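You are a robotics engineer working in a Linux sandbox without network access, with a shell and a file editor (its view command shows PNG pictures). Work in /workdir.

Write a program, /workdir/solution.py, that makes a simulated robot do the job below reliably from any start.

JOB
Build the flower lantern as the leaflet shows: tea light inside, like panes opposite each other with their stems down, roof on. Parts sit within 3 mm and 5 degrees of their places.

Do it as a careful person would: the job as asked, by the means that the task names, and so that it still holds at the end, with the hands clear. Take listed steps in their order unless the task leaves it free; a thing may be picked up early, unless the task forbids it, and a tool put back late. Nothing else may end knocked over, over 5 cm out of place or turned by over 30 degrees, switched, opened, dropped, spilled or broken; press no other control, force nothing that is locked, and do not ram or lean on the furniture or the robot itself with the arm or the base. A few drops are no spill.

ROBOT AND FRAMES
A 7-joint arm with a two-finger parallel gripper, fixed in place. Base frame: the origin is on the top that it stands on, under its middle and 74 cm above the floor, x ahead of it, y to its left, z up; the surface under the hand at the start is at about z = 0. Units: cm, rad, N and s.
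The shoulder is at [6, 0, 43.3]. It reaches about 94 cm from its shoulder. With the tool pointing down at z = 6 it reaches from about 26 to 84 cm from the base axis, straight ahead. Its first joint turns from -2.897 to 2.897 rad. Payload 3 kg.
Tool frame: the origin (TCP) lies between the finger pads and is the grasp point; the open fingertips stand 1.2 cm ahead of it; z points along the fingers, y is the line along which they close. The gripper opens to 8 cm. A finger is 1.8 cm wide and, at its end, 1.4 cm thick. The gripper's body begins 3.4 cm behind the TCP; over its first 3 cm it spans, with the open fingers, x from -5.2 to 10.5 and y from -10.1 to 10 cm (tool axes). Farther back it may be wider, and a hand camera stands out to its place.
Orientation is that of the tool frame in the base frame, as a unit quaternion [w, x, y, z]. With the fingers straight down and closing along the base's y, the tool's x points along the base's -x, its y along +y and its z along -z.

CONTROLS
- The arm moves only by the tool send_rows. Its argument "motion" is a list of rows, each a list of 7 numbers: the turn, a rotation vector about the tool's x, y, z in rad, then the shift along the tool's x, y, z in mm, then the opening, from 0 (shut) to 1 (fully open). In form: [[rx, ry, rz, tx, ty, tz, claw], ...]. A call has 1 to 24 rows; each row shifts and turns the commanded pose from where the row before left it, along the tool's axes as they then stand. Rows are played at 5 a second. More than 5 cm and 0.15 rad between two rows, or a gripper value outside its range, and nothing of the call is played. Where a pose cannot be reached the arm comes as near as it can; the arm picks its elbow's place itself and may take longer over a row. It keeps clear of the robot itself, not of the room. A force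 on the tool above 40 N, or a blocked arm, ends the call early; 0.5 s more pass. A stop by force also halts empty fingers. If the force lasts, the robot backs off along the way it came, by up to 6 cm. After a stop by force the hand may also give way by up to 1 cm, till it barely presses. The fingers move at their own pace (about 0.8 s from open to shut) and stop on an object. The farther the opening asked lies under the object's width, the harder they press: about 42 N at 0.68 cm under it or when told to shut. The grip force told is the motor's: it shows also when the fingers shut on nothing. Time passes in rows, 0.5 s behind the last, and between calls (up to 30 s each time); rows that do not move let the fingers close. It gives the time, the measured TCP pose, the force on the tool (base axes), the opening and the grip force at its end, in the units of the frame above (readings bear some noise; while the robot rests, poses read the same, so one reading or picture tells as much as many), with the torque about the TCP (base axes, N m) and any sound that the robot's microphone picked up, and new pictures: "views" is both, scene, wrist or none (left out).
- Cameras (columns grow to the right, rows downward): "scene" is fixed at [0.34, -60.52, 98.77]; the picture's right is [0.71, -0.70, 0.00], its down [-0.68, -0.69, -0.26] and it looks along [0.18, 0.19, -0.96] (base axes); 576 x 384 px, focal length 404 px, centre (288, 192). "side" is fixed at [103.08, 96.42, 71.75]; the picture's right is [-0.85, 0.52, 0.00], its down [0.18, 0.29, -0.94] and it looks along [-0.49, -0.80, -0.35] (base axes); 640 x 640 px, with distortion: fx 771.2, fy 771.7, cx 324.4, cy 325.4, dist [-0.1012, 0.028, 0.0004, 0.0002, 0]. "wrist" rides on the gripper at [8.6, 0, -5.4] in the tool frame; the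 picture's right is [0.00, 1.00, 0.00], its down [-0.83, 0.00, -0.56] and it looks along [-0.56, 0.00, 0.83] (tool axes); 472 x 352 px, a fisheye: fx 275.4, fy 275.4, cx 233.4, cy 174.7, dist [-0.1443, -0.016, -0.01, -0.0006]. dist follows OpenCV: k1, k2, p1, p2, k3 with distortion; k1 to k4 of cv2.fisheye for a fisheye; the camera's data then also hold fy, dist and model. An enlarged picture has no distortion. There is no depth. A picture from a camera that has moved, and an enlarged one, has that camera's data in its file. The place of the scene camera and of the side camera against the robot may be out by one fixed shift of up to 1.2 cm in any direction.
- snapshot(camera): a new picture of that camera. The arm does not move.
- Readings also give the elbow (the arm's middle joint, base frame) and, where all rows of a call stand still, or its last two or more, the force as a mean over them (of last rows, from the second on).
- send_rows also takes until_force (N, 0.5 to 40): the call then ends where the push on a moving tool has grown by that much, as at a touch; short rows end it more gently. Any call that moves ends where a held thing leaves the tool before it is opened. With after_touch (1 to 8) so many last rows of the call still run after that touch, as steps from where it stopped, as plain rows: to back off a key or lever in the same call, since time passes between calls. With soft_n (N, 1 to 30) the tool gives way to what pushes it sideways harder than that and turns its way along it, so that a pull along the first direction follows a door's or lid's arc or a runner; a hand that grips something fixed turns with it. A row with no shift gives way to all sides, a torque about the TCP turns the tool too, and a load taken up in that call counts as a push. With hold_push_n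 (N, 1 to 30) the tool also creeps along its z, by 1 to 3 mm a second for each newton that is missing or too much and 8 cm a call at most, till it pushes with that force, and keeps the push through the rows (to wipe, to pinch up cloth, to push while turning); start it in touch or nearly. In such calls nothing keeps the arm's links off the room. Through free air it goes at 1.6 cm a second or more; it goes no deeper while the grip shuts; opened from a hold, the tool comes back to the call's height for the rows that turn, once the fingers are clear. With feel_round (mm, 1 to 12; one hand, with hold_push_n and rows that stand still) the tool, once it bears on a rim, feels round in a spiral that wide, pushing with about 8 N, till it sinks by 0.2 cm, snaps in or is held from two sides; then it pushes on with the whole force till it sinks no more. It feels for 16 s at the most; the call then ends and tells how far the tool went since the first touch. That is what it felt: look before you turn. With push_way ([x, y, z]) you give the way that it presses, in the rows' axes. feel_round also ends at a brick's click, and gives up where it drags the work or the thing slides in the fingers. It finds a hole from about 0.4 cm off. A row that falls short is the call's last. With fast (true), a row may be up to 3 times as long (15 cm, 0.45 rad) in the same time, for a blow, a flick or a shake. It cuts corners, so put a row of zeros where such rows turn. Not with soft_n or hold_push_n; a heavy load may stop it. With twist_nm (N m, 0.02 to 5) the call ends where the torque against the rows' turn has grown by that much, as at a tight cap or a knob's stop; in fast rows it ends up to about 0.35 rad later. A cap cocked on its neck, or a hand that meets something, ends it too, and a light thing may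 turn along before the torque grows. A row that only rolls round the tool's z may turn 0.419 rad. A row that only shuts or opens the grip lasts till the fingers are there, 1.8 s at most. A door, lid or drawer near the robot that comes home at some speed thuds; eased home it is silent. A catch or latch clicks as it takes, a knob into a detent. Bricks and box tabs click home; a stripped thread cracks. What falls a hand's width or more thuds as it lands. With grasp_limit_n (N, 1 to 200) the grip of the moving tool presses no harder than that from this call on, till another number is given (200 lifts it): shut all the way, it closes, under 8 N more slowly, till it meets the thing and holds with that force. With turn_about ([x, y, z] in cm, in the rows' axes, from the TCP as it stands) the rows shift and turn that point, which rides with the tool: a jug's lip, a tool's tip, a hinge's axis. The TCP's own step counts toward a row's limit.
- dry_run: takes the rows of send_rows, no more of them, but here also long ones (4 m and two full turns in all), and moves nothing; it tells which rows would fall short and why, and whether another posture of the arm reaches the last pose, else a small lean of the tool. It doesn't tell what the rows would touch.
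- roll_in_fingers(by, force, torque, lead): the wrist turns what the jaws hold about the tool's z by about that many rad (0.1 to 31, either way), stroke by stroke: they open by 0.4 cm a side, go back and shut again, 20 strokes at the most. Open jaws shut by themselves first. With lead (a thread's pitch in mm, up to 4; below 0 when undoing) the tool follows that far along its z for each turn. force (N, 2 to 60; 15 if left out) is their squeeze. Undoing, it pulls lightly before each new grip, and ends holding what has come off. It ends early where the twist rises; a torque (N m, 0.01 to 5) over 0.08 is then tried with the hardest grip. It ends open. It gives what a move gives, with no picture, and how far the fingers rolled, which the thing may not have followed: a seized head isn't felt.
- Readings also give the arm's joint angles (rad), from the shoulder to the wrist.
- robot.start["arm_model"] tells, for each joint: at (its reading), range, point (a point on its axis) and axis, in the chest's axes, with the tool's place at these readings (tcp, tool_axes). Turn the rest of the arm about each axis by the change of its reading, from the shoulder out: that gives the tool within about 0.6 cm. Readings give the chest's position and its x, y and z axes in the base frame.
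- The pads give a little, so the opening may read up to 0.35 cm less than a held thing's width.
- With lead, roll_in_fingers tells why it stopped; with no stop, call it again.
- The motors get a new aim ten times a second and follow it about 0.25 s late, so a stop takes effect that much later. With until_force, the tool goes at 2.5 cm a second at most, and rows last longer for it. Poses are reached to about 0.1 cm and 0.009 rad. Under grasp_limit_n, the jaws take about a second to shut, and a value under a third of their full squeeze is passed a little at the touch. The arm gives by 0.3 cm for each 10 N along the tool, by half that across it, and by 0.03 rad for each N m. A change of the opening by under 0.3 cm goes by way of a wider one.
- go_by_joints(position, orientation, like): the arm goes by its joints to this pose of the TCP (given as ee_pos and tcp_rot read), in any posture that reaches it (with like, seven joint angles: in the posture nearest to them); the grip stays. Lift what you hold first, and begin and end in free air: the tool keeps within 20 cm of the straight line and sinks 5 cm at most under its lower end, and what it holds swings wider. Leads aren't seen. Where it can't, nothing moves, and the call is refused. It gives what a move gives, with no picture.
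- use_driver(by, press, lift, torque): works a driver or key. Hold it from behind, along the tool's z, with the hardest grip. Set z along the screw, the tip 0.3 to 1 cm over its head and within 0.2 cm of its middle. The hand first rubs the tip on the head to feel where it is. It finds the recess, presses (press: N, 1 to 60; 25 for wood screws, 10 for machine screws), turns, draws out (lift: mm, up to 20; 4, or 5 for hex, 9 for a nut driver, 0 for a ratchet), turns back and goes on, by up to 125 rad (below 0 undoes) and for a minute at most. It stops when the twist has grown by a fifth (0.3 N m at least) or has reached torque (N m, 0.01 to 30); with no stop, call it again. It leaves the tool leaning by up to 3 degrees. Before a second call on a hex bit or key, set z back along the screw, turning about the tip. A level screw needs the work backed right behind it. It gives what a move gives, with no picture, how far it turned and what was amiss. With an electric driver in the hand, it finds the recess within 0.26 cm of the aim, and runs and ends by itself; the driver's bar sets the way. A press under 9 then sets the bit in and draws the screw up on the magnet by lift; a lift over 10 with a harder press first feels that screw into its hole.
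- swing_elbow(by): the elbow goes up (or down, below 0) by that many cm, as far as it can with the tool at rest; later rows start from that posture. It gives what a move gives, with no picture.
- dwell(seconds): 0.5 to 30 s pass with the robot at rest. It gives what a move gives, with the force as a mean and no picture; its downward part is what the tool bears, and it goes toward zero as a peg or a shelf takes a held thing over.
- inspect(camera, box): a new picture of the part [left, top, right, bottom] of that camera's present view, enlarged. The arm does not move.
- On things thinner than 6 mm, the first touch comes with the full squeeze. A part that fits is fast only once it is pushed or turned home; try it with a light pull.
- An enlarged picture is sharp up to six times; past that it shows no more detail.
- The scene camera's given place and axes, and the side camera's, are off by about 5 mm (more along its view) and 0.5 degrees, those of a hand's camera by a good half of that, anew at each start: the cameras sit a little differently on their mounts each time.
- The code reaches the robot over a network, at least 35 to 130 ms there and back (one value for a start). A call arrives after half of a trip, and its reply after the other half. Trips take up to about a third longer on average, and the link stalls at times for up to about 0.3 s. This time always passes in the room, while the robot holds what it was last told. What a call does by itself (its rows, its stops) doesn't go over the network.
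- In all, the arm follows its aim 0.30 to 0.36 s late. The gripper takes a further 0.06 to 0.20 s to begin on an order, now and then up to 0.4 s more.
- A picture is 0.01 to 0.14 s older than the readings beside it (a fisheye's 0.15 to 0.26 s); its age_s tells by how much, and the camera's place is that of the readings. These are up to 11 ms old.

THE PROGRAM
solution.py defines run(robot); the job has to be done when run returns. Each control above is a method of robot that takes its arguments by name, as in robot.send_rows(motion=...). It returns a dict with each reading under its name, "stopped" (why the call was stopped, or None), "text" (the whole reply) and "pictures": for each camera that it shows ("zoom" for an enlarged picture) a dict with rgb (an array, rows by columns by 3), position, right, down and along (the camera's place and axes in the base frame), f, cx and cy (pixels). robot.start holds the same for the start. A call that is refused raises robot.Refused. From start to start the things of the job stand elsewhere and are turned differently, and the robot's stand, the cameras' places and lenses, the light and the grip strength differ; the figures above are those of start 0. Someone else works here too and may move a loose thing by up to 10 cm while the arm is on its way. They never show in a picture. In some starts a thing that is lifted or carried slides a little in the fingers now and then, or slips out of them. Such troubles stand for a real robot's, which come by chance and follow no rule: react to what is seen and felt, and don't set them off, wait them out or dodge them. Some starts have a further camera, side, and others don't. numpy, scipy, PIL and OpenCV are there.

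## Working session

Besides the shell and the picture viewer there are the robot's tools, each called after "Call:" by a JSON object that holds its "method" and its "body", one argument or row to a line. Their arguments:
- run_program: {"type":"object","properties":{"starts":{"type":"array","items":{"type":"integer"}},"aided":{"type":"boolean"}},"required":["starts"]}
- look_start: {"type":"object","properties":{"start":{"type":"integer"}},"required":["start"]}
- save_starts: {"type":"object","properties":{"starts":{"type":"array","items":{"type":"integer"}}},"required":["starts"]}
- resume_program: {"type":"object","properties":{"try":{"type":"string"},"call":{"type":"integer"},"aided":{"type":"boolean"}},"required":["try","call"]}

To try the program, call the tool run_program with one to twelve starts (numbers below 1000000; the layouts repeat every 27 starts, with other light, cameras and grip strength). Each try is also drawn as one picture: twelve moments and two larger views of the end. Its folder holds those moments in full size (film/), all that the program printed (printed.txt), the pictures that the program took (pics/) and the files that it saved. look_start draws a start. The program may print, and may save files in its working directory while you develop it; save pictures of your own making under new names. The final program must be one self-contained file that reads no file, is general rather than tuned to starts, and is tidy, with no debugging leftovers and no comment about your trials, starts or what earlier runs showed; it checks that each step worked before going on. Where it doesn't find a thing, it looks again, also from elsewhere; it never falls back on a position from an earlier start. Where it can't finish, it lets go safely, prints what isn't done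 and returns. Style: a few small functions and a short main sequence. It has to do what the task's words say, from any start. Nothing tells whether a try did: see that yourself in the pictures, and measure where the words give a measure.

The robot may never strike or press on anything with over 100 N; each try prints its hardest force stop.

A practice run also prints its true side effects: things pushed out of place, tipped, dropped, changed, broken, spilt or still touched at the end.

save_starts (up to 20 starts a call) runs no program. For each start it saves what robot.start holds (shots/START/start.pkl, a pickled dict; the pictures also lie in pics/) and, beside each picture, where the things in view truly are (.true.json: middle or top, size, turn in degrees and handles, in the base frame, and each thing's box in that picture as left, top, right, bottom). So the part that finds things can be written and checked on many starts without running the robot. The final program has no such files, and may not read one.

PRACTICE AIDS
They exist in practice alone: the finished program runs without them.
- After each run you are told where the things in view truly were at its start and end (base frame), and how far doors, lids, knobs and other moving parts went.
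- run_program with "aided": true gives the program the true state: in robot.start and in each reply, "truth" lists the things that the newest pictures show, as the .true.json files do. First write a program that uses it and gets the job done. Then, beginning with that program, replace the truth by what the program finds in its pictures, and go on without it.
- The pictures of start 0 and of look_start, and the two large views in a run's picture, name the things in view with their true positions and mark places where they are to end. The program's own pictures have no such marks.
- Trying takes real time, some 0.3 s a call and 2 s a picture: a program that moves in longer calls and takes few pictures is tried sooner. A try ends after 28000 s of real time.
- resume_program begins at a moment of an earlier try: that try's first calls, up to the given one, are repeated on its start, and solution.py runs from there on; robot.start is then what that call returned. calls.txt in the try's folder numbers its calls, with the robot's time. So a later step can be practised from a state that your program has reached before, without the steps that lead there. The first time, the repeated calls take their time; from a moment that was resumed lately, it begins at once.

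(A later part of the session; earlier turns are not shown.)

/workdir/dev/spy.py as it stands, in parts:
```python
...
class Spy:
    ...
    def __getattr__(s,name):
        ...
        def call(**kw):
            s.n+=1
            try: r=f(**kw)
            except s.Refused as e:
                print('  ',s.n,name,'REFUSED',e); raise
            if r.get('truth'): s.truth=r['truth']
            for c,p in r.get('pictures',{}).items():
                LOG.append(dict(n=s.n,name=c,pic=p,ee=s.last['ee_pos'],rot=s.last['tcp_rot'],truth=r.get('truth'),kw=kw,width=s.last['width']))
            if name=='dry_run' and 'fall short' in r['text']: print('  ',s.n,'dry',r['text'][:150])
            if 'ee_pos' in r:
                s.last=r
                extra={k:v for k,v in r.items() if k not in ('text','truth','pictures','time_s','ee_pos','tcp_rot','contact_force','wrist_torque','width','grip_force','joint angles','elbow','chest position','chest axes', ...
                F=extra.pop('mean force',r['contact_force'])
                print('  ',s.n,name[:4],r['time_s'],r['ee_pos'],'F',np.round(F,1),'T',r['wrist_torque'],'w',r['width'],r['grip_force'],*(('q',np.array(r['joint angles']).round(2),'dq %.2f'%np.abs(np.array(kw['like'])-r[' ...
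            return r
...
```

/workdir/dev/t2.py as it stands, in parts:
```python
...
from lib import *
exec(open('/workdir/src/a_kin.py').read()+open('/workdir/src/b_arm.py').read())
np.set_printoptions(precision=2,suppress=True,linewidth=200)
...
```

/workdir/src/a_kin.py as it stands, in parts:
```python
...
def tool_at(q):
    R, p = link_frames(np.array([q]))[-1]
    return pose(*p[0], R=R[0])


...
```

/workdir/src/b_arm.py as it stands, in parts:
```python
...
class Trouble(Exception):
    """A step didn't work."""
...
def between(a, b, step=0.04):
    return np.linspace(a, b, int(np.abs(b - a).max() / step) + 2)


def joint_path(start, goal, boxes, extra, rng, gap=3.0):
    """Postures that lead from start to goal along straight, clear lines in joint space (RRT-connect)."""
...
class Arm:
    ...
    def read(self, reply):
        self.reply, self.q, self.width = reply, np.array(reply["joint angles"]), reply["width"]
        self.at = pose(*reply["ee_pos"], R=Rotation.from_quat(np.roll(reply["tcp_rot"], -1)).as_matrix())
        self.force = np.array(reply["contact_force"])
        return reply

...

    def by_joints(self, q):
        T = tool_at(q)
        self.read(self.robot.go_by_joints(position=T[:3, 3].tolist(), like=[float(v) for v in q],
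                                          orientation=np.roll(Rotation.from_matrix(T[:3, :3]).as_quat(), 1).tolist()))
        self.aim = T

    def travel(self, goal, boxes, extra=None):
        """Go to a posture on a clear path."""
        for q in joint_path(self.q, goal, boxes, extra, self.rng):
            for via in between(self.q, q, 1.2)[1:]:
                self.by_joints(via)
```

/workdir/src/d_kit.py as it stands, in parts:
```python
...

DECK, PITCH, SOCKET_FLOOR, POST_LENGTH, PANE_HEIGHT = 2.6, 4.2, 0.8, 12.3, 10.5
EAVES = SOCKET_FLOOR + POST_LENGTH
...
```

```bash
cd /workdir; grep ' go_b ' runs/006*/printed.txt | tail -12| cut -c1-200; grep -m1 'stopped in row' runs/006*/printed.txt; python3 - <<'E'
s=open('/workdir/dev/spy.py').read()
s=s.replace("print('  ',s.n,name,'REFUSED',e); raise","print('  ',s.n,name,'REFUSED',e,np.round(kw.get('position',0),1),'from',np.round(s.last['joint angles'],2),'to',np.round(kw.get('like',0),2)); raise")
s=s.replace("r['stopped'] or ''","(r['stopped'] or '')[:60]")
open('/workdir/dev/spy.py','w').write(s)
s=open('/workdir/src/b_arm.py').read()
s=s[:s.index("    def by_joints")]+'''    def by_joints(self, q):
        """Go by the joints to a posture; a refused move is made in two halves."""
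        T = tool_at(q)
        turn = np.roll(Rotation.from_matrix(T[:3, :3]).as_quat(), 1)
        try:
            self.read(self.robot.go_by_joints(position=T[:3, 3].tolist(), orientation=turn.tolist(), like=q.tolist()))
        except self.robot.Refused:
            if np.abs(q - self.q).max() < 0.3:
                raise Trouble("the arm finds no way there")
            self.by_joints((self.q + q) / 2)
            return self.by_joints(q)
        self.aim = T
        if self.reply["stopped"]:
            self.aim = self.at
            raise Trouble("the arm was stopped on its way")

    def travel(self, goal, boxes, extra=None):
        """Go to a posture on a clear path."""
        for q in joint_path(self.q, goal, boxes, extra, self.rng):
            for via in between(self.q, q, 1.2)[1:]:
                self.by_joints(via)
'''
open('/workdir/src/b_arm.py','w').write(s)
E
sed -i 's/2.6, 4.2, 0.8, 12.3/2.6, 4.2, 0.9, 12.3/' src/d_kit.py
cat src/a_kin.py src/b_arm.py src/c_see.py src/d_kit.py dev/spy.py dev/x2.py > solution.py
```

```text
   16 go_b 26.4 [33.16, -41.46, 5.43] F [ 0.8 -0.2  0. ] T [0.01, 0.01, 0.0] w 6.0 0.1 q [-1.28  0.7   0.19  2.26 -0.59  0.22  0.28] dq 0.01  
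   25 go_b 37.2 [29.69, -43.35, 13.73] F [ 0.  -0.4 -0.2] T [-0.01, 0.01, -0.01] w 3.63 42.0 q [-1.33  0.46  0.22  2.36 -0.61  0.38 -0.04] dq 0.03  
   26 go_b 38.4 [20.11, -41.13, 7.01] F [-0.3 -0.2 -0.1] T [0.03, -0.01, 0.0] w 3.63 42.5 q [-1.5   0.59  0.13  2.46 -0.68  0.12  0.1 ] dq 0.01  
   41 go_b 57.3 [44.74, -35.13, 21.91] F [ 0.2 -0.1  0.3] T [-0.02, 0.02, 0.0] w 3.41 0.0 q [-1.51  0.36  0.71  2.37 -0.39  0.43 -0.28] dq 0.03  
   42 go_b 58.9 [29.26, -26.17, 15.67] F [-0.1 -1.   0.5] T [-0.03, 0.02, -0.01] w 3.41 0.0 q [-1.51  0.19  0.52  2.83 -0.58  0.17 -0.26] dq 0.02  
   51 go_b 69.9 [25.14, -44.27, 15.77] F [-0.2  0.6 -0.9] T [0.02, 0.0, 0.02] w 1.76 41.1 q [-1.76  0.43  0.52  2.41 -0.54  0.41 -1.  ] dq 0.04  
   68 go_b 92.5 [38.63, -31.35, 23.71] F [ 0.  -0.3 -0.4] T [-0.01, 0.01, 0.01] w 3.36 0.0 q [-2.12  0.25  1.18  2.68 -0.75  0.14 -1.09] dq 0.03  
   69 go_b 94.3 [34.23, -25.18, 18.71] F [-0.1 -0.3  0.4] T [-0.01, 0.03, 0.03] w 3.36 0.0 q [-2.17  0.37  1.18  2.76 -1.02  0.3  -0.36] dq 0.03  
   70 go_b 96.2 [30.38, -20.37, 15.7] F [-0.5  0.   0. ] T [0.04, -0.01, 0.04] w 3.36 0.0 q [-2.22  0.48  1.18  2.83 -1.32  0.45  0.39] dq 0.06  
   79 go_b 108.0 [9.08, -49.36, 24.66] F [ 0.8  0.5 -0.7] T [0.06, 0.01, -0.01] w 1.79 42.4 q [-2.57  0.26  0.92  2.52 -1.24  0.21  0.71] dq 0.24  
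   80 go_b 110.2 [15.07, -38.01, 15.76] F [-0.7  1.1  0. ] T [0.02, 0.0, 0.0] w 1.79 42.0 q [-2.42  0.4   0.89  2.66 -0.96  0.38  0.7 ] dq 0.02  
   97 go_b 132.1 [1.76, -53.17, 27.98] F [-0.3 -0.9 -0.5] T [-0.01, -0.01, -0.05] w 3.36 0.0 q [-2.6   0.21  0.91  2.42 -0.84  0.38  0.87] dq 0.21  
   35 send 48.9 [20.26, -41.14, 4.52] F [0.2 0.6 0.2] T [0.02, -0.01, -0.01] w 3.63 41.9 stopped in row 10: the force on the tool changed by as much as was asked; the commanded pose now lies on the row's line, as far along as the tool got {'stopped in row 10': "the force on the tool changed by as much as was asked; the commanded pose now lies on the row's line, as far along as the tool got"}
```

Call:
{"method": "run_program", "body": {
  "starts": [0],
  "aided": true
}}

```text
start 0: the program ran to its end; ended at 134 s after 101 calls; force stops 0; side effects: none; picture: runs/007_start0/film.png
truly, at the start (base frame, cm): slate lantern base middle [20.1, -41.1, 1.6], turned -77.0 degrees; battery tea light middle [33.1, -41.4, 1.9], turned 162.0 degrees; grooved post middle [24.5, -19.2, 7.2], turned -100.0 degrees; grooved post middle [30.4, -20.3, 7.2], turned -10.0 degrees; grooved post middle [23.4, -25.1, 7.2], turned -10.0 degrees; grooved post middle [29.3, -26.2, 7.2], turned 80.0 degrees; fern pane middle [22.0, -65.1, 6.1], turned -76.0 degrees; daisy pane middle [26.3, -64.0, 6.1], turned -76.0 degrees; fern pane middle [30.5, -62.9, 6.1], turned -76.0 degrees; daisy pane middle [34.8, -61.8, 6.1], turned -76.0 degrees; lantern roof middle [25.3, -3.8, 2.8], turned -67.0 degrees; lantern leaflet middle [54.0, -40.2, 13.3], turned -84.0 degrees; post holder middle [26.9, -22.7, 1.5], turned -100.0 degrees
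truly, at the end (base frame, cm): slate lantern base middle [20.1, -41.1, 1.6], turned -77.0 degrees; battery tea light middle [20.2, -41.1, 4.5], turned 163.0 degrees; grooved post middle [24.5, -19.2, 7.2], turned -100.0 degrees; grooved post middle [15.1, -37.9, 7.1], turned -77.0 degrees; grooved post middle [23.4, -25.1, 7.2], turned -10.0 degrees; grooved post middle [25.2, -44.2, 7.1], turned 103.0 degrees; fern pane middle [22.0, -65.1, 6.1], turned -76.0 degrees; daisy pane middle [26.3, -64.0, 6.1], turned -76.0 degrees; fern pane middle [30.5, -62.9, 6.1], turned -76.0 degrees; daisy pane middle [34.8, -61.8, 6.1], turned -76.0 degrees; lantern roof middle [25.3, -3.8, 2.8], turned -67.0 degrees; post holder middle [26.9, -22.7, 1.5], turned -100.0 degrees; lantern leaflet middle [54.0, -40.2, 13.3], turned -84.0 degrees; pane holder middle [28.4, -63.5, 1.5], turned -76.0 degrees
ine 67, in call
           ~~~~~~~~~~~~^^
Refused: it found no way there; nothing moved

During handling of the above exception, another exception occurred:

Traceback (most recent call last):
  File "solution.py", line 738, in run
    try: main(Spy(robot))
         ~~~~^^^^^^^^^^^^
  File "solution.py", line 732, in main
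    s = job.install(p, sockets, DECK - SOCKET_FLOOR); sockets = [x for x in sockets if x is not s]
  File "solution.py", line 665, in install
    self.travel(q)
    ~~~~~~~~~~~^^^
  File "solution.py", line 603, in travel
    self.arm.travel(q, self.boxes(), self.riders())
    ~~~~~~~~~~~~~~~^^^^^^^^^^^^^^^^^^^^^^^^^^^^^^^^
  File "solution.py", line 301, in travel
    self.by_joints(via)
    ~~~~~~~~~~~~~~^^^^^
  File "solution.py", line 291, in by_joints
    return self.by_joints(q)
           ~~~~~~~~~~~~~~^^^
  File "solution.py", line 289, in by_joints
    raise Trouble("the arm finds no way there")
<run_path>.Trouble: the arm finds no way there
```

```bash
cd /workdir; f=$(ls -d runs/007*)/printed.txt; grep -B2 -A3 REFUSED $f | cut -c1-220 | head -30; grep -v '^ ' $f | grep -v '^miss' | cut -c1-200 | tail -n +24 | head -120
```

```text
   97 send 130.5 [15.07, -37.95, 16.55] F [ 0.  0. -0.] T [-0.01, 0.01, 0.02] w 3.38 0.0  
   98 go_b 132.5 [20.11, -35.21, 19.96] F [ 0.3  0.1 -0.1] T [0.01, 0.01, -0.03] w 3.38 0.1 q [-2.72  0.38  1.18  2.77 -1.4   0.17  1.45] dq 0.06  
   99 go_by_joints REFUSED it found no way there; nothing moved [ 23.4 -25.1  15.7] from [-2.72  0.38  1.18  2.77 -1.4   0.17  1.45] to [-2.59  0.55  1.25  2.85 -1.4   0.53  1.73]
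   100 go_b 133.7 [22.16, -30.18, 17.51] F [0.3 0.3 1.1] T [0.02, -0.01, 0.01] w 3.38 0.0 q [-2.6   0.4   1.18  2.82 -1.34  0.29  1.56] dq 0.07  
   101 go_by_joints REFUSED it found no way there; nothing moved [ 23.4 -25.1  15.7] from [-2.6   0.4   1.18  2.82 -1.34  0.29  1.56] to [-2.59  0.55  1.25  2.85 -1.4   0.53  1.73]
Traceback (most recent call last):
  File "solution.py", line 286, in by_joints
    self.read(self.robot.go_by_joints(position=T[:3, 3].tolist(), orientation=turn.tolist(), like=q.tolist()))
entry True [ 0.06 -0.01  1.12] yaw -0.1 up [0.002 0.002]
deep [ 0.01 -0.01  0.52] yaw -0.1 up [ 0.003 -0.003]
end [ 0.01 -0.02 -0.01] yaw -0.1 up [0.003 0.   ]
RESULT post [-0.   -0.03  0.06] yaw -0.1 up [-0.003 -0.003] 0.6448104381561279
PLAN post 0.3735778133715567 lean 0.0 [ 16.96 -46.11   0.9 ] yaw 12.9 up [0. 0.]
Traceback (most recent call last):
Refused: it found no way there; nothing moved

During handling of the above exception, another exception occurred:

Traceback (most recent call last):
Refused: it found no way there; nothing moved

During handling of the above exception, another exception occurred:

Traceback (most recent call last):
<run_path>.Trouble: the arm finds no way there
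```

```bash
cd /workdir && ls && wc -l src/*.py dev/*.py && cat src/a_kin.py src/b_arm.py
```

```text
dev
pics
runs
shots
solution.py
src
start0
  165 src/a_kin.py
  136 src/b_arm.py
  155 src/c_see.py
   87 src/d_kit.py
    7 dev/draw.py
   28 dev/kin.py
   25 dev/lib.py
   13 dev/mont.py
   43 dev/mv.py
   27 dev/spy.py
   23 dev/t1.py
   23 dev/t2.py
   13 dev/t3.py
   17 dev/t4.py
   43 dev/t5.py
   79 dev/x1.py
  171 dev/x2.py
 1055 total
import numpy as np
import cv2
from scipy.spatial.transform import Rotation

UP = np.array([0.0, 0.0, 1.0])
QUARTER = np.pi / 2


# ---------------------------------------------------------------- poses

def spin(axis, angle):
    """Rotation matrices about x (0), y (1) or z (2) for an array of angles."""
    angle = np.asarray(angle, float)
    i, j = (axis + 1) % 3, (axis + 2) % 3
    R = np.zeros(angle.shape + (3, 3))
    R[..., axis, axis] = 1
    R[..., i, i] = R[..., j, j] = np.cos(angle)
    R[..., j, i] = np.sin(angle)
    R[..., i, j] = -np.sin(angle)
    return R


def pose(x=0.0, y=0.0, z=0.0, yaw=0.0, R=None):
    T = np.eye(4)
    T[:3, :3] = spin(2, yaw) if R is None else R
    T[:3, 3] = x, y, z
    return T


def hand_down(x, y, z, yaw, lean=0.0):
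    """Tool pose with the fingers down and the camera toward yaw; lean raises the camera's side."""
    return pose(x, y, z, R=spin(2, yaw) @ spin(0, np.pi) @ spin(1, lean))


def moved(T, x=0.0, y=0.0, z=0.0):
    return pose(x, y, z) @ T


def nudge(step):
    """Small pose change from a shift and a rotation vector."""
    return pose(*step[:3], R=Rotation.from_rotvec(step[3:]).as_matrix())


def turn_of(R):
    return Rotation.from_matrix(R[:3, :3]).as_rotvec()


def carry(T, points):
    return np.asarray(points, float) @ T[:3, :3].T + T[:3, 3]


def yaw_of(T):
    return np.arctan2(T[1, 0], T[0, 0])


def wrap(angle, period=2 * np.pi):
    return (angle + period / 2) % period - period / 2


inv = np.linalg.inv


# ---------------------------------------------------------------- the arm's geometry

SHOULDER = np.array([6.0, 0.0, 43.3])
UPPER_ARM = np.array([8.25, 0.0, 31.6])
FOREARM = np.array([-8.25, 0.0, 38.4])
WRIST = np.array([-8.8, 0.0, 20.7])
LIMITS = np.array([[-2.86, 2.86], [-1.72, 1.72], [-2.86, 2.86], [0.55, 3.03],
                   [-2.86, 2.86], [-0.57, 3.12], [-3.64, 2.07]])


def link_frames(q):
    """Axes and origins of the seven links, for rows of joint angles."""
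    R, p, frames = np.eye(3), np.broadcast_to(SHOULDER, (len(q), 3)), []
    for i, offset in enumerate((None, None, None, UPPER_ARM, FOREARM, None, WRIST)):
        if offset is not None:
            p = p + R @ offset
        R = R @ spin(1 if i % 2 else 2, q[:, i])
        frames.append((R, p))
    return frames


def tool_at(q):
    R, p = link_frames(np.array([q]))[-1]
    return pose(*p[0], R=R[0])


def postures(T, roll=np.arange(-3.55, 2.0, 0.06)):
    """All joint solutions for a tool pose, one family member for each angle of the last joint."""
    R6 = T[:3, :3] @ spin(2, -roll)
    reach = T[:3, 3] - R6 @ WRIST - SHOULDER
    a, b = np.linalg.norm(UPPER_ARM), np.linalg.norm(FOREARM)
    found = []
    with np.errstate(invalid="ignore"):
        q4 = np.arccos(((reach ** 2).sum(1) - a * a - b * b) / (2 * a * b))
        q4 += np.arcsin(UPPER_ARM[0] / a) - np.arcsin(FOREARM[0] / b)
        v4 = spin(1, -q4) @ UPPER_ARM + FOREARM
        v6 = np.einsum("nji,nj->ni", R6, reach)
        for side in (1, -1):
            q6 = side * np.arccos(v4[:, 2] / np.hypot(v6[:, 0], v6[:, 2])) - np.arctan2(v6[:, 0], v6[:, 2])
            q6 = wrap(q6 - 1.3) + 1.3
            v5 = np.einsum("nij,nj->ni", spin(1, q6), v6)
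            q5 = wrap(np.arctan2(0, v4[:, 0]) - np.arctan2(v5[:, 1], v5[:, 0]))
            R3 = R6 @ spin(1, -q6) @ spin(2, -q5) @ spin(1, -q4)
            for s in (1, -1):
                found.append(np.stack([np.arctan2(s * R3[:, 1, 2], s * R3[:, 0, 2]), s * np.arccos(R3[:, 2, 2]),
                                       np.arctan2(s * R3[:, 2, 1], -s * R3[:, 2, 0]), q4, q5, q6, roll], 1))
    q = np.concatenate(found)
    return q[limit_margin(q) > 0]


def limit_margin(q):
    return np.minimum(q - LIMITS[:, 0], LIMITS[:, 1] - q).min(-1)


def balls(start, end, radius, n):
    return np.column_stack([np.linspace(start, end, n), np.full(n, radius)])


COLUMN = np.vstack([balls((6, 0, 16), (6, 0, 43), 6.2, 8), balls((-3, 0, 14), (5, 0, 12), 7.5, 3)])
LINK_BALLS = {1: balls((0, -6, 0), (0, 6, 0), 6.0, 3),
              2: balls((0, 0, 8), (0, 0, 24), 6.0, 4),
              3: np.vstack([balls((0, -6, 0), (0, 6, 0), 6.0, 3), balls((-8.25, 0, 8), (-8.25, 0, 17), 6.0, 3)]),
              4: np.vstack([balls((0, 8, -18), (0, 8, -6), 3.0, 4), balls((0, 6, 0), (0, 0, 0), 5.0, 3)]),
              5: balls((-8.8, 0, -4), (-8.8, 0, 8), 4.6, 4)}
HAND_BALLS = np.vstack([balls((x, -8.3, z), (x, 8.3, z), 1.9, 7) for x in (-1.3, 1.3) for z in (-5.3, -8.5)]
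                       + [balls((-3.5, 0, -5.2), (-3.5, 0, -11), 1.8, 3), balls((3, 0, -10), (8, 0, -7.5), 1.5, 3),
                          balls((9.2, -1, -6.3), (9.2, 1, -6.3), 2.4, 2)])


def arm_balls(q, extra=None):
    """Spheres (centre, radius) that cover each moving link; extra ones ride with the tool."""
    frames = link_frames(q)
    parts = dict(LINK_BALLS)
    parts[6] = HAND_BALLS if extra is None else np.vstack([HAND_BALLS, extra])
    return {i: (np.einsum("nij,kj->nki", frames[i][0], b[:, :3]) + frames[i][1][:, None], b[:, 3])
            for i, b in parts.items()}


def self_clearance(spheres):
    n = len(spheres[1][0])
    column = (np.broadcast_to(COLUMN[:, :3], (n, len(COLUMN), 3)), COLUMN[:, 3])
    gap = np.full(n, np.inf)
    for i, others in ((4, (column, spheres[1])), (5, (column, spheres[1], spheres[2])),
                      (6, (column, spheres[1], spheres[2], spheres[3]))):
        centres, radii = spheres[i]
        for c, r in others:
            d = np.linalg.norm(centres[:, :, None] - c[:, None], axis=-1) - radii[:, None] - r
            gap = np.minimum(gap, d.min((1, 2)))
    return gap


def box_clearance(centres, radii, boxes):
    """Least gap between rows of spheres and boxes given as (pose, half sizes)."""
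    gap = np.full(len(centres), np.inf)
    for T, half in boxes:
        d = np.abs((centres - T[:3, 3]) @ T[:3, :3]) - half
        d = np.linalg.norm(np.maximum(d, 0), axis=-1) + np.minimum(d.max(-1), 0)
        gap = np.minimum(gap, (d - radii).min(1))
    return gap


MOUNT = [(pose(-2.5, 4.2, 8.5), np.array([17.6, 16.9, 1.5])), (pose(-17, 17, 70), np.array([3.0, 3.0, 60.0])),
         (pose(0, 0, 3.5), np.array([9.5, 9.5, 3.5]))]


# ---------------------------------------------------------------- planning

class Trouble(Exception):
    """A step didn't work."""


def clearance(q, boxes, extra=None):
    """Least gap (cm) of the arm to itself, its mount, the table and the boxes, for rows of joint angles."""
    spheres = arm_balls(q, extra)
    centres = np.concatenate([spheres[i][0] for i in (3, 4, 5, 6)], 1)
    radii = np.concatenate([spheres[i][1] for i in (3, 4, 5, 6)])
    room = np.minimum(box_clearance(centres, radii, MOUNT + boxes), (centres[..., 2] - radii).min(1))
    return np.minimum(self_clearance(spheres), room)


def rank_postures(way, boxes, extra=None):
    """Postures for the first pose of a short way, each with its least margin along the way, the best first."""
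    first = q = postures(way[0])
    margin = np.full(len(q), np.inf)
    for T in way:
        options = postures(T)
        if not len(options) or not len(q):
            return first[:0], margin[:0]
        jumps = np.linalg.norm(q[:, None] - options, axis=-1)
        q = options[jumps.argmin(1)]
        free = np.minimum(limit_margin(options), clearance(options, boxes, extra) / 12)[jumps.argmin(1)]
        margin = np.minimum(margin, np.where(jumps.min(1) < 0.7, free, -1))
    order = np.argsort(-margin)
    return first[order], margin[order]


def between(a, b, step=0.04):
    return np.linspace(a, b, int(np.abs(b - a).max() / step) + 2)


def joint_path(start, goal, boxes, extra, rng, gap=3.0):
    """Postures that lead from start to goal along straight, clear lines in joint space (RRT-connect)."""
    ends = np.array([start, goal])
    end_gaps = np.minimum(clearance(ends, boxes, extra) - 0.4, gap)

    def clear(a, b):
        q = between(a, b)
        need = np.minimum((end_gaps + 2 * np.linalg.norm(q[:, None] - ends, axis=-1)).min(1), gap)
        return all((clearance(q[k::3], boxes, extra) >= need[k::3]).all() for k in (1, 0, 2) if len(q) > k)

    def shorten(path):
        out, i = [path[0]], 0
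        while i < len(path) - 1:
            i = next(j for j in range(len(path) - 1, i, -1) if j == i + 1 or clear(path[i], path[j]))
            out.append(path[i])
        return out

    def grow(tree, target, stride):
        chain = min(tree, key=lambda c: np.linalg.norm(c[-1] - target))
        distance = np.linalg.norm(target - chain[-1])
        q = chain[-1] + (target - chain[-1]) * min(1, stride / max(distance, 1e-9))
        if clear(chain[-1], q):
            tree.append(chain + [q])
            return tree[-1]

    if clear(start, goal):
        return [goal]
    trees, found = [[[start]], [[goal]]], []
    for n in range(1500):
        target = start + (goal - start) * rng.random() + rng.normal(0, 0.3 + n / 1000, 7)
        ours = grow(trees[n % 2], np.clip(target, LIMITS[:, 0] + 0.05, LIMITS[:, 1] - 0.05), rng.uniform(0.2, 1.5))
        theirs = ours and grow(trees[1 - n % 2], ours[-1], np.inf)
        if theirs:
            path = ours + theirs[-2::-1]
            found.append(shorten(path[::-1] if n % 2 else path))
        if len(found) >= 4 or found and n > 200:
            return min(found, key=lambda p: np.linalg.norm(np.diff(p, axis=0), axis=1).sum())[1:]
    raise Trouble("no clear path")


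# ---------------------------------------------------------------- moving

class Arm:
    """The robot, with the pose that it was last told (aim) and the pose that it reads (at)."""

    def __init__(self, robot):
        self.robot, self.opening, self.rng = robot, 8.0, np.random.default_rng(0)
        self.read(robot.start)
        self.aim = self.at

    def read(self, reply):
        self.reply, self.q, self.width = reply, np.array(reply["joint angles"]), reply["width"]
        self.at = pose(*reply["ee_pos"], R=Rotation.from_quat(np.roll(reply["tcp_rot"], -1)).as_matrix())
        self.force = np.array(reply["contact_force"])
        return reply

    def send(self, rows, **options):
        """Play rows of (turn, shift in cm); tells whether they ran to their end."""
        for i in range(0, len(rows), 24):
            motion = [[*map(float, r[:3]), *map(float, 10 * r[3:]), self.opening / 8] for r in rows[i:i + 24]]
            if self.read(self.robot.send_rows(motion=motion, **options))["stopped"]:
                self.aim = self.at
                return False
        return True

    def line(self, T, step=2.0, rest=1, **options):
        """Go straight to a pose, by step cm a row; tells whether it got there without a stop."""
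        turn, shift, R = turn_of(inv(self.aim) @ T), T[:3, 3] - self.aim[:3, 3], self.aim[:3, :3]
        n = int(max(np.linalg.norm(shift) / step, np.linalg.norm(turn) / 0.1)) + 1
        rows = [np.r_[turn / n, shift / n @ R @ Rotation.from_rotvec(turn * i / n).as_matrix()] for i in range(n)]
        self.aim = T
        return self.send(rows + [np.zeros(6)] * rest, **options)

    def grip(self, opening, **options):
        self.opening = opening
        self.send([np.zeros(6)], **options)
        return self.width

    def by_joints(self, q):
        """Go by the joints to a posture; a refused move is made in two halves."""
        T = tool_at(q)
        turn = np.roll(Rotation.from_matrix(T[:3, :3]).as_quat(), 1)
        try:
            self.read(self.robot.go_by_joints(position=T[:3, 3].tolist(), orientation=turn.tolist(), like=q.tolist()))
        except self.robot.Refused:
            if np.abs(q - self.q).max() < 0.3:
                raise Trouble("the arm finds no way there")
            self.by_joints((self.q + q) / 2)
            return self.by_joints(q)
        self.aim = T
        if self.reply["stopped"]:
            self.aim = self.at
            raise Trouble("the arm was stopped on its way")

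    def travel(self, goal, boxes, extra=None):
        """Go to a posture on a clear path."""
        for q in joint_path(self.q, goal, boxes, extra, self.rng):
            for via in between(self.q, q, 1.2)[1:]:
                self.by_joints(via)
```

```bash
cd /workdir && cat src/c_see.py src/d_kit.py
```

```text
# ---------------------------------------------------------------- pictures

class View:
    """A picture with its lens and the pose (camera) of the camera that took it."""

    def __init__(self, picture, camera=None):
        self.picture, self.f = picture, picture["f"]
        axes = np.column_stack([picture["right"], picture["down"], picture["along"]])
        given = pose(*picture["position"], R=Rotation.from_matrix(axes).as_matrix())
        self.camera = given if camera is None else camera
        self.rgb = np.asarray(picture["rgb"], np.float32)
        self.size = np.array(self.rgb.shape[1::-1])
        self.smooth = cv2.GaussianBlur(np.sqrt(self.rgb + 8), (0, 0), 0.8)

    def project(self, points, camera=None):
        """Pixels of points in the base frame; those out of the lens's sight come out far off the picture."""
        p = self.picture
        x, y, z = np.moveaxis(carry(inv(self.camera if camera is None else camera), points), -1, 0)
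        radius = np.hypot(x, y) + 1e-9
        angle = np.arctan2(radius, z)
        k = p.get("dist", np.zeros(5))
        if p.get("model") == "fisheye":
            bent, widest = angle * np.polyval([*k[3::-1], 1], angle ** 2), 1.15
        else:
            r = np.tan(np.minimum(angle, 1.4))
            bent, widest = r * np.polyval([k[4], k[1], k[0], 1], r ** 2), 1.3
        scale = np.where(angle < widest, bent, 50.0) / radius
        return np.stack([p["f"] * x * scale + p["cx"], p.get("fy", p["f"]) * y * scale + p["cy"]], -1)

    def shows(self, pixels, border=2):
        return ((pixels > border) & (pixels < self.size - border)).all(-1)

    def sample(self, image, pixels):
        flat = (pixels - 0.5).astype(np.float32).reshape(-1, 2)
        rows = -(-len(flat) // 1000)
        padded = np.resize(flat, (rows, 1000, 2))
        values = cv2.remap(image, padded, None, cv2.INTER_LINEAR, borderMode=cv2.BORDER_REPLICATE)
        return values.reshape(rows * 1000, -1)[:len(flat)].reshape(pixels.shape[:-1] + image.shape[2:])


# ---------------------------------------------------------------- shapes and their edges

def rectangle(a, b, z, x=0.0, y=0.0):
    return np.array([[x + a, y + b, z], [x - a, y + b, z], [x - a, y - b, z], [x + a, y - b, z]])


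def circle(radius, z, n=36):
    t = np.arange(n) * 2 * np.pi / n
    return np.column_stack([radius * np.cos(t), radius * np.sin(t), np.full(n, z)])


def loop(corners):
    return list(zip(corners, np.roll(corners, -1, 0)))


def prism(low, high):
    return loop(low) + loop(high) + list(zip(low, high))


def solid(low, high):
    """Outward planes (normal, distance) of the convex body between two outlines, drawn in a little."""
    normals = np.vstack([np.cross(np.roll(low, -1, 0) - low, high - low), -UP, UP])
    normals /= np.linalg.norm(normals, axis=1)[:, None]
    return normals, (normals * np.vstack([low, low[0], high[0]])).sum(1) - 0.03


def hidden(eye, points, solids):
    """Which points lie behind or in one of the convex solids, as seen from the eye."""
    out = np.zeros(len(points), bool)
    for normals, distances in solids:
        rate, gap = (points - eye) @ normals.T, distances - normals @ eye
        t = gap / np.where(np.abs(rate) < 1e-9, 1e-9, rate)
        out |= np.maximum(np.where(rate <= -1e-9, t, 0).max(1), 0) < np.minimum(np.where(rate > -1e-9, t, 1).min(1), 1)
    return out


class Shape:
    """Points along a part's edges, with their directions, and the solids that it is made of."""

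    def __init__(self, edges, solids, spacing=0.25):
        points, along = [], []
        for a, b in edges:
            length = np.linalg.norm(b - a)
            n = max(1, int(length / spacing))
            points.append(a + (b - a) * (np.arange(n)[:, None] + 1) / (n + 1))
            along.append(np.tile((b - a) / length, (n, 1)))
        self.points, self.along, self.solids = np.vstack(points), np.vstack(along), solids

    def joined(self, other):
        self.points, self.along = np.vstack([self.points, other.points]), np.vstack([self.along, other.along])
        self.solids = self.solids + other.solids
        return self


def edge_profiles(view, shape, T, reach, others=()):
    """For the edge points in sight: their indices, pixels, normals and the contrast along those normals."""
    eye, points = view.camera[:3, 3], carry(T, shape.points)
    pixels = view.project(points)
    tangent = view.project(points + 0.05 * shape.along @ T[:3, :3].T) - pixels
    seen = view.shows(pixels, 3) & (np.linalg.norm(tangent, axis=1) > 1e-3)
    for other, place in ((shape, T), *others):
        seen &= ~hidden(carry(inv(place), eye), carry(inv(place), points), other.solids)
    index = np.flatnonzero(seen)
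    tangent = tangent[index] / np.linalg.norm(tangent[index], axis=1)[:, None]
    normal = tangent[:, ::-1] * [1, -1]
    if not len(index):
        return index, pixels[index], normal, np.zeros((0, 4 * reach + 1))
    steps = np.arange(-2 * reach - 1, 2 * reach + 2)[:, None] / 2
    strip = sum(view.sample(view.smooth, (pixels[index] + s * tangent)[:, None] + steps * normal[:, None])
                for s in (-1.5, 0, 1.5)) / 3
    return index, pixels[index], normal, np.linalg.norm(strip[:, 2:] - strip[:, :-2], axis=-1)


def match_edges(view, shape, T, reach, others=()):
    """Pairs each edge point in sight with the nearest clear edge of the picture within reach (pixels)."""
    index, pixels, normal, contrast = edge_profiles(view, shape, T, reach, others)
    offsets = np.arange(-2 * reach + 1, 2 * reach) / 2
    left, mid, right = contrast[:, :-2], contrast[:, 1:-1], contrast[:, 2:]
    strength = np.where((mid >= left) & (mid > right), mid ** 2 / (mid ** 2 + 0.2 ** 2), 0)
    rows, best = np.arange(len(index)), (strength * np.exp(-(offsets / reach) ** 2)).argmax(1)
    a, b, c = left[rows, best], mid[rows, best], right[rows, best]
    offset = offsets[best] + 0.25 * np.clip((c - a) / np.maximum(2 * b - a - c, 1e-6), -1, 1)
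    return index, pixels + offset[:, None] * normal, normal, strength[rows, best]


def fit(scene, spread, reaches=(12, 8, 5, 3, 2, 2)):
    """Finds the numbers, each within about its spread of 0, with which the scene's edges lie on the pictures'.

    scene(numbers) lists (view, camera pose, shape, pose of the shape, things that may hide it). Returns the
    numbers and the share of the edge points that found their edge."""
    spread = np.asarray(spread, float)
    x = np.zeros(len(spread))
    for reach in reaches:
        matches = []
        for view, camera, shape, T, others in scene(x):
            view.camera = camera
            matches.append(match_edges(view, shape, T, reach, others))
        strength = np.concatenate([m[3] for m in matches])
        if len(strength) < 10:
            return x, 0.0

        def misses(numbers):
            return np.concatenate([((view.project(carry(T, shape.points[i]), camera) - target) * normal).sum(1)
                                   for (view, camera, shape, T, _), (i, target, normal, _) in zip(scene(numbers), matches)])

        miss = misses(x)
        slope = np.column_stack([(misses(x + 1e-3 * s) - miss) / 1e-3 for s in np.diag(spread)])
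        step = np.zeros(len(x))
        for scale in (1, 0.5, 0.25, 0.25):
            weight = 0.1 * strength / (1 + ((miss + slope @ step) / (scale * reach)) ** 2) ** 2
            step = -np.linalg.solve(slope.T * weight @ slope + np.eye(len(x)), slope.T * weight @ miss + x / spread)
        x = x + step * spread
    return x, float(np.mean(strength * (np.abs(miss + slope @ step) < 1.2)))


# ---------------------------------------------------------------- the kit (cm; each frame is under its part's middle)

DECK, PITCH, SOCKET_FLOOR, POST_LENGTH, PANE_HEIGHT = 2.6, 4.2, 0.9, 12.3, 10.5
EAVES = SOCKET_FLOOR + POST_LENGTH


def block(a, b, top, bottom=0.0):
    return rectangle(a, b, bottom), rectangle(a, b, top)


def base_shape():
    edges = prism(*block(6.8, 6.8, DECK)) + loop(circle(2.28, 3.1)) + loop(circle(1.96, 3.1))
    for x, y, _ in rectangle(PITCH, PITCH, 0):
        edges += loop(rectangle(0.925, 0.925, DECK - 0.1, x, y))
    return Shape(edges, [solid(*block(6.8, 6.8, DECK - 0.1))])


def light_shape():
    low, high = circle(1.89, 0, 60), circle(1.88, 1.81, 60)
    return Shape(loop(low) + loop(high), [solid(low[::3], high[::3]), solid(circle(0.5, 1.8, 8), circle(0.3, 3.8, 8))])


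def post_shape():
    """A square post with a groove in its +x face and one in its +y face."""
    h, g, d = 0.89, 0.25, 0.48
    outline = np.array([(h, h), (g, h), (g, d), (-g, d), (-g, h), (-h, h), (-h, -h), (h, -h), (h, -g), (d, -g), (d, g), (h, g)])
    low, high = (np.column_stack([outline, np.full(12, z)]) for z in (0.0, POST_LENGTH))
    ribs = Shape([(a, b) for a, b in zip(low, high) if np.abs(a).max() == h], [], 0.4)
    return Shape(loop(low) + loop(high), [solid(*block(h, h, POST_LENGTH))], 0.1).joined(ribs)


def pane_shape():
    body = block(3.65, 0.2, PANE_HEIGHT)
    return Shape(loop(body[0]) + loop(body[1]), [solid(*body)], 0.08).joined(Shape(list(zip(*body)), [], 0.2))


def roof_shape():
    frame, hood = block(5.87, 5.87, 1.58), (rectangle(4.68, 4.68, 1.58), rectangle(1.29, 1.29, 3.07))
    return Shape(prism(*frame) + prism(*hood), [solid(*frame), solid(*hood), solid(circle(1.25, 3.1, 12), circle(1.25, 5.6, 12))])


def block_shape(a, b, top, bottom=0.0):
    return Shape(prism(*block(a, b, top, bottom)), [solid(*block(a, b, top, bottom))], 0.3)


class Kind:
    """A sort of thing: its shape, the box round it, and for a part how it is gripped."""

    def __init__(self, name, shape, half, turns, width=0.0, grip_height=0.0, yaws=0, leans=(0.0,)):
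        self.name, self.shape, self.half, self.turns, self.width = name, shape, np.array(half), turns, width
        self.grips = [(hand_down(0, 0, grip_height + 0.35 * abs(lean), k * 2 * np.pi / yaws, lean), abs(lean))
                      for k in range(yaws) for lean in leans]

    def spheres(self):
        """Spheres that cover it, in its own frame."""
        radius = max(min(self.half), 0.6) if max(self.half) < 3 else 1.0
        grid = [np.linspace(-h, h, int(h / 0.9) + 1) for h in np.maximum(self.half - 0.6 * radius, 0)]
        centres = np.stack(np.meshgrid(*grid), -1).reshape(-1, 3) + self.half[2] * UP
        return np.column_stack([centres, np.full(len(centres), radius)])


BASE = Kind("base", base_shape(), (6.8, 6.8, 1.55), 4)
HOLDER = Kind("post holder", block_shape(5.6, 5.6, 3.0), (5.6, 5.6, 1.5), 4)
RACK = Kind("pane rack", block_shape(5.0, 8.5, 3.0), (5.0, 8.5, 1.5), 2)
LEAFLET = Kind("leaflet", block_shape(21, 15, 0.0, -0.3), (21, 9.65, 13.25), 1)
LIGHT = Kind("tea light", light_shape(), (1.9, 1.9, 1.9), 12, 3.8, 1.9, 12, (0, 0.3, -0.3, 0.6, -0.6))
POST = Kind("post", post_shape(), (0.9, 0.9, POST_LENGTH / 2), 1, 1.8, POST_LENGTH - 1.1, 4, (0, -0.17, 0.17, -0.33))
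PANE = Kind("pane", pane_shape(), (3.65, 0.2, PANE_HEIGHT / 2), 2, 0.4, PANE_HEIGHT - 0.9, 2, (0, -0.2, 0.2))
ROOF = Kind("roof", roof_shape(), (5.9, 5.9, 2.8), 4, 2.5, 4.7, 12, (0, -0.2, 0.2))


class Thing:
    def __init__(self, kind, place):
        self.kind, self.place = kind, place

    def boxes(self):
        if self.kind is LEAFLET:
            board = self.place @ pose(0, -9.65, 0, R=spin(0, np.pi / 3)) @ pose(0, 15.2, -1.5)
            return [(board, np.array([21.5, 15.7, 2.0])), (self.place @ pose(0, 4, 9), np.array([21, 5.7, 9]))]
        if self.kind is ROOF:
            return [(self.place @ pose(z=1.1), np.array([5.9, 5.9, 1.1])), (self.place @ pose(z=2.8), np.array([1.5, 1.5, 2.8]))]
        return [(self.place @ pose(z=self.kind.half[2]), self.kind.half)]

    def corners(self):
        return carry(self.place, np.vstack(block(*self.kind.half[:2], 2 * self.kind.half[2])))
```

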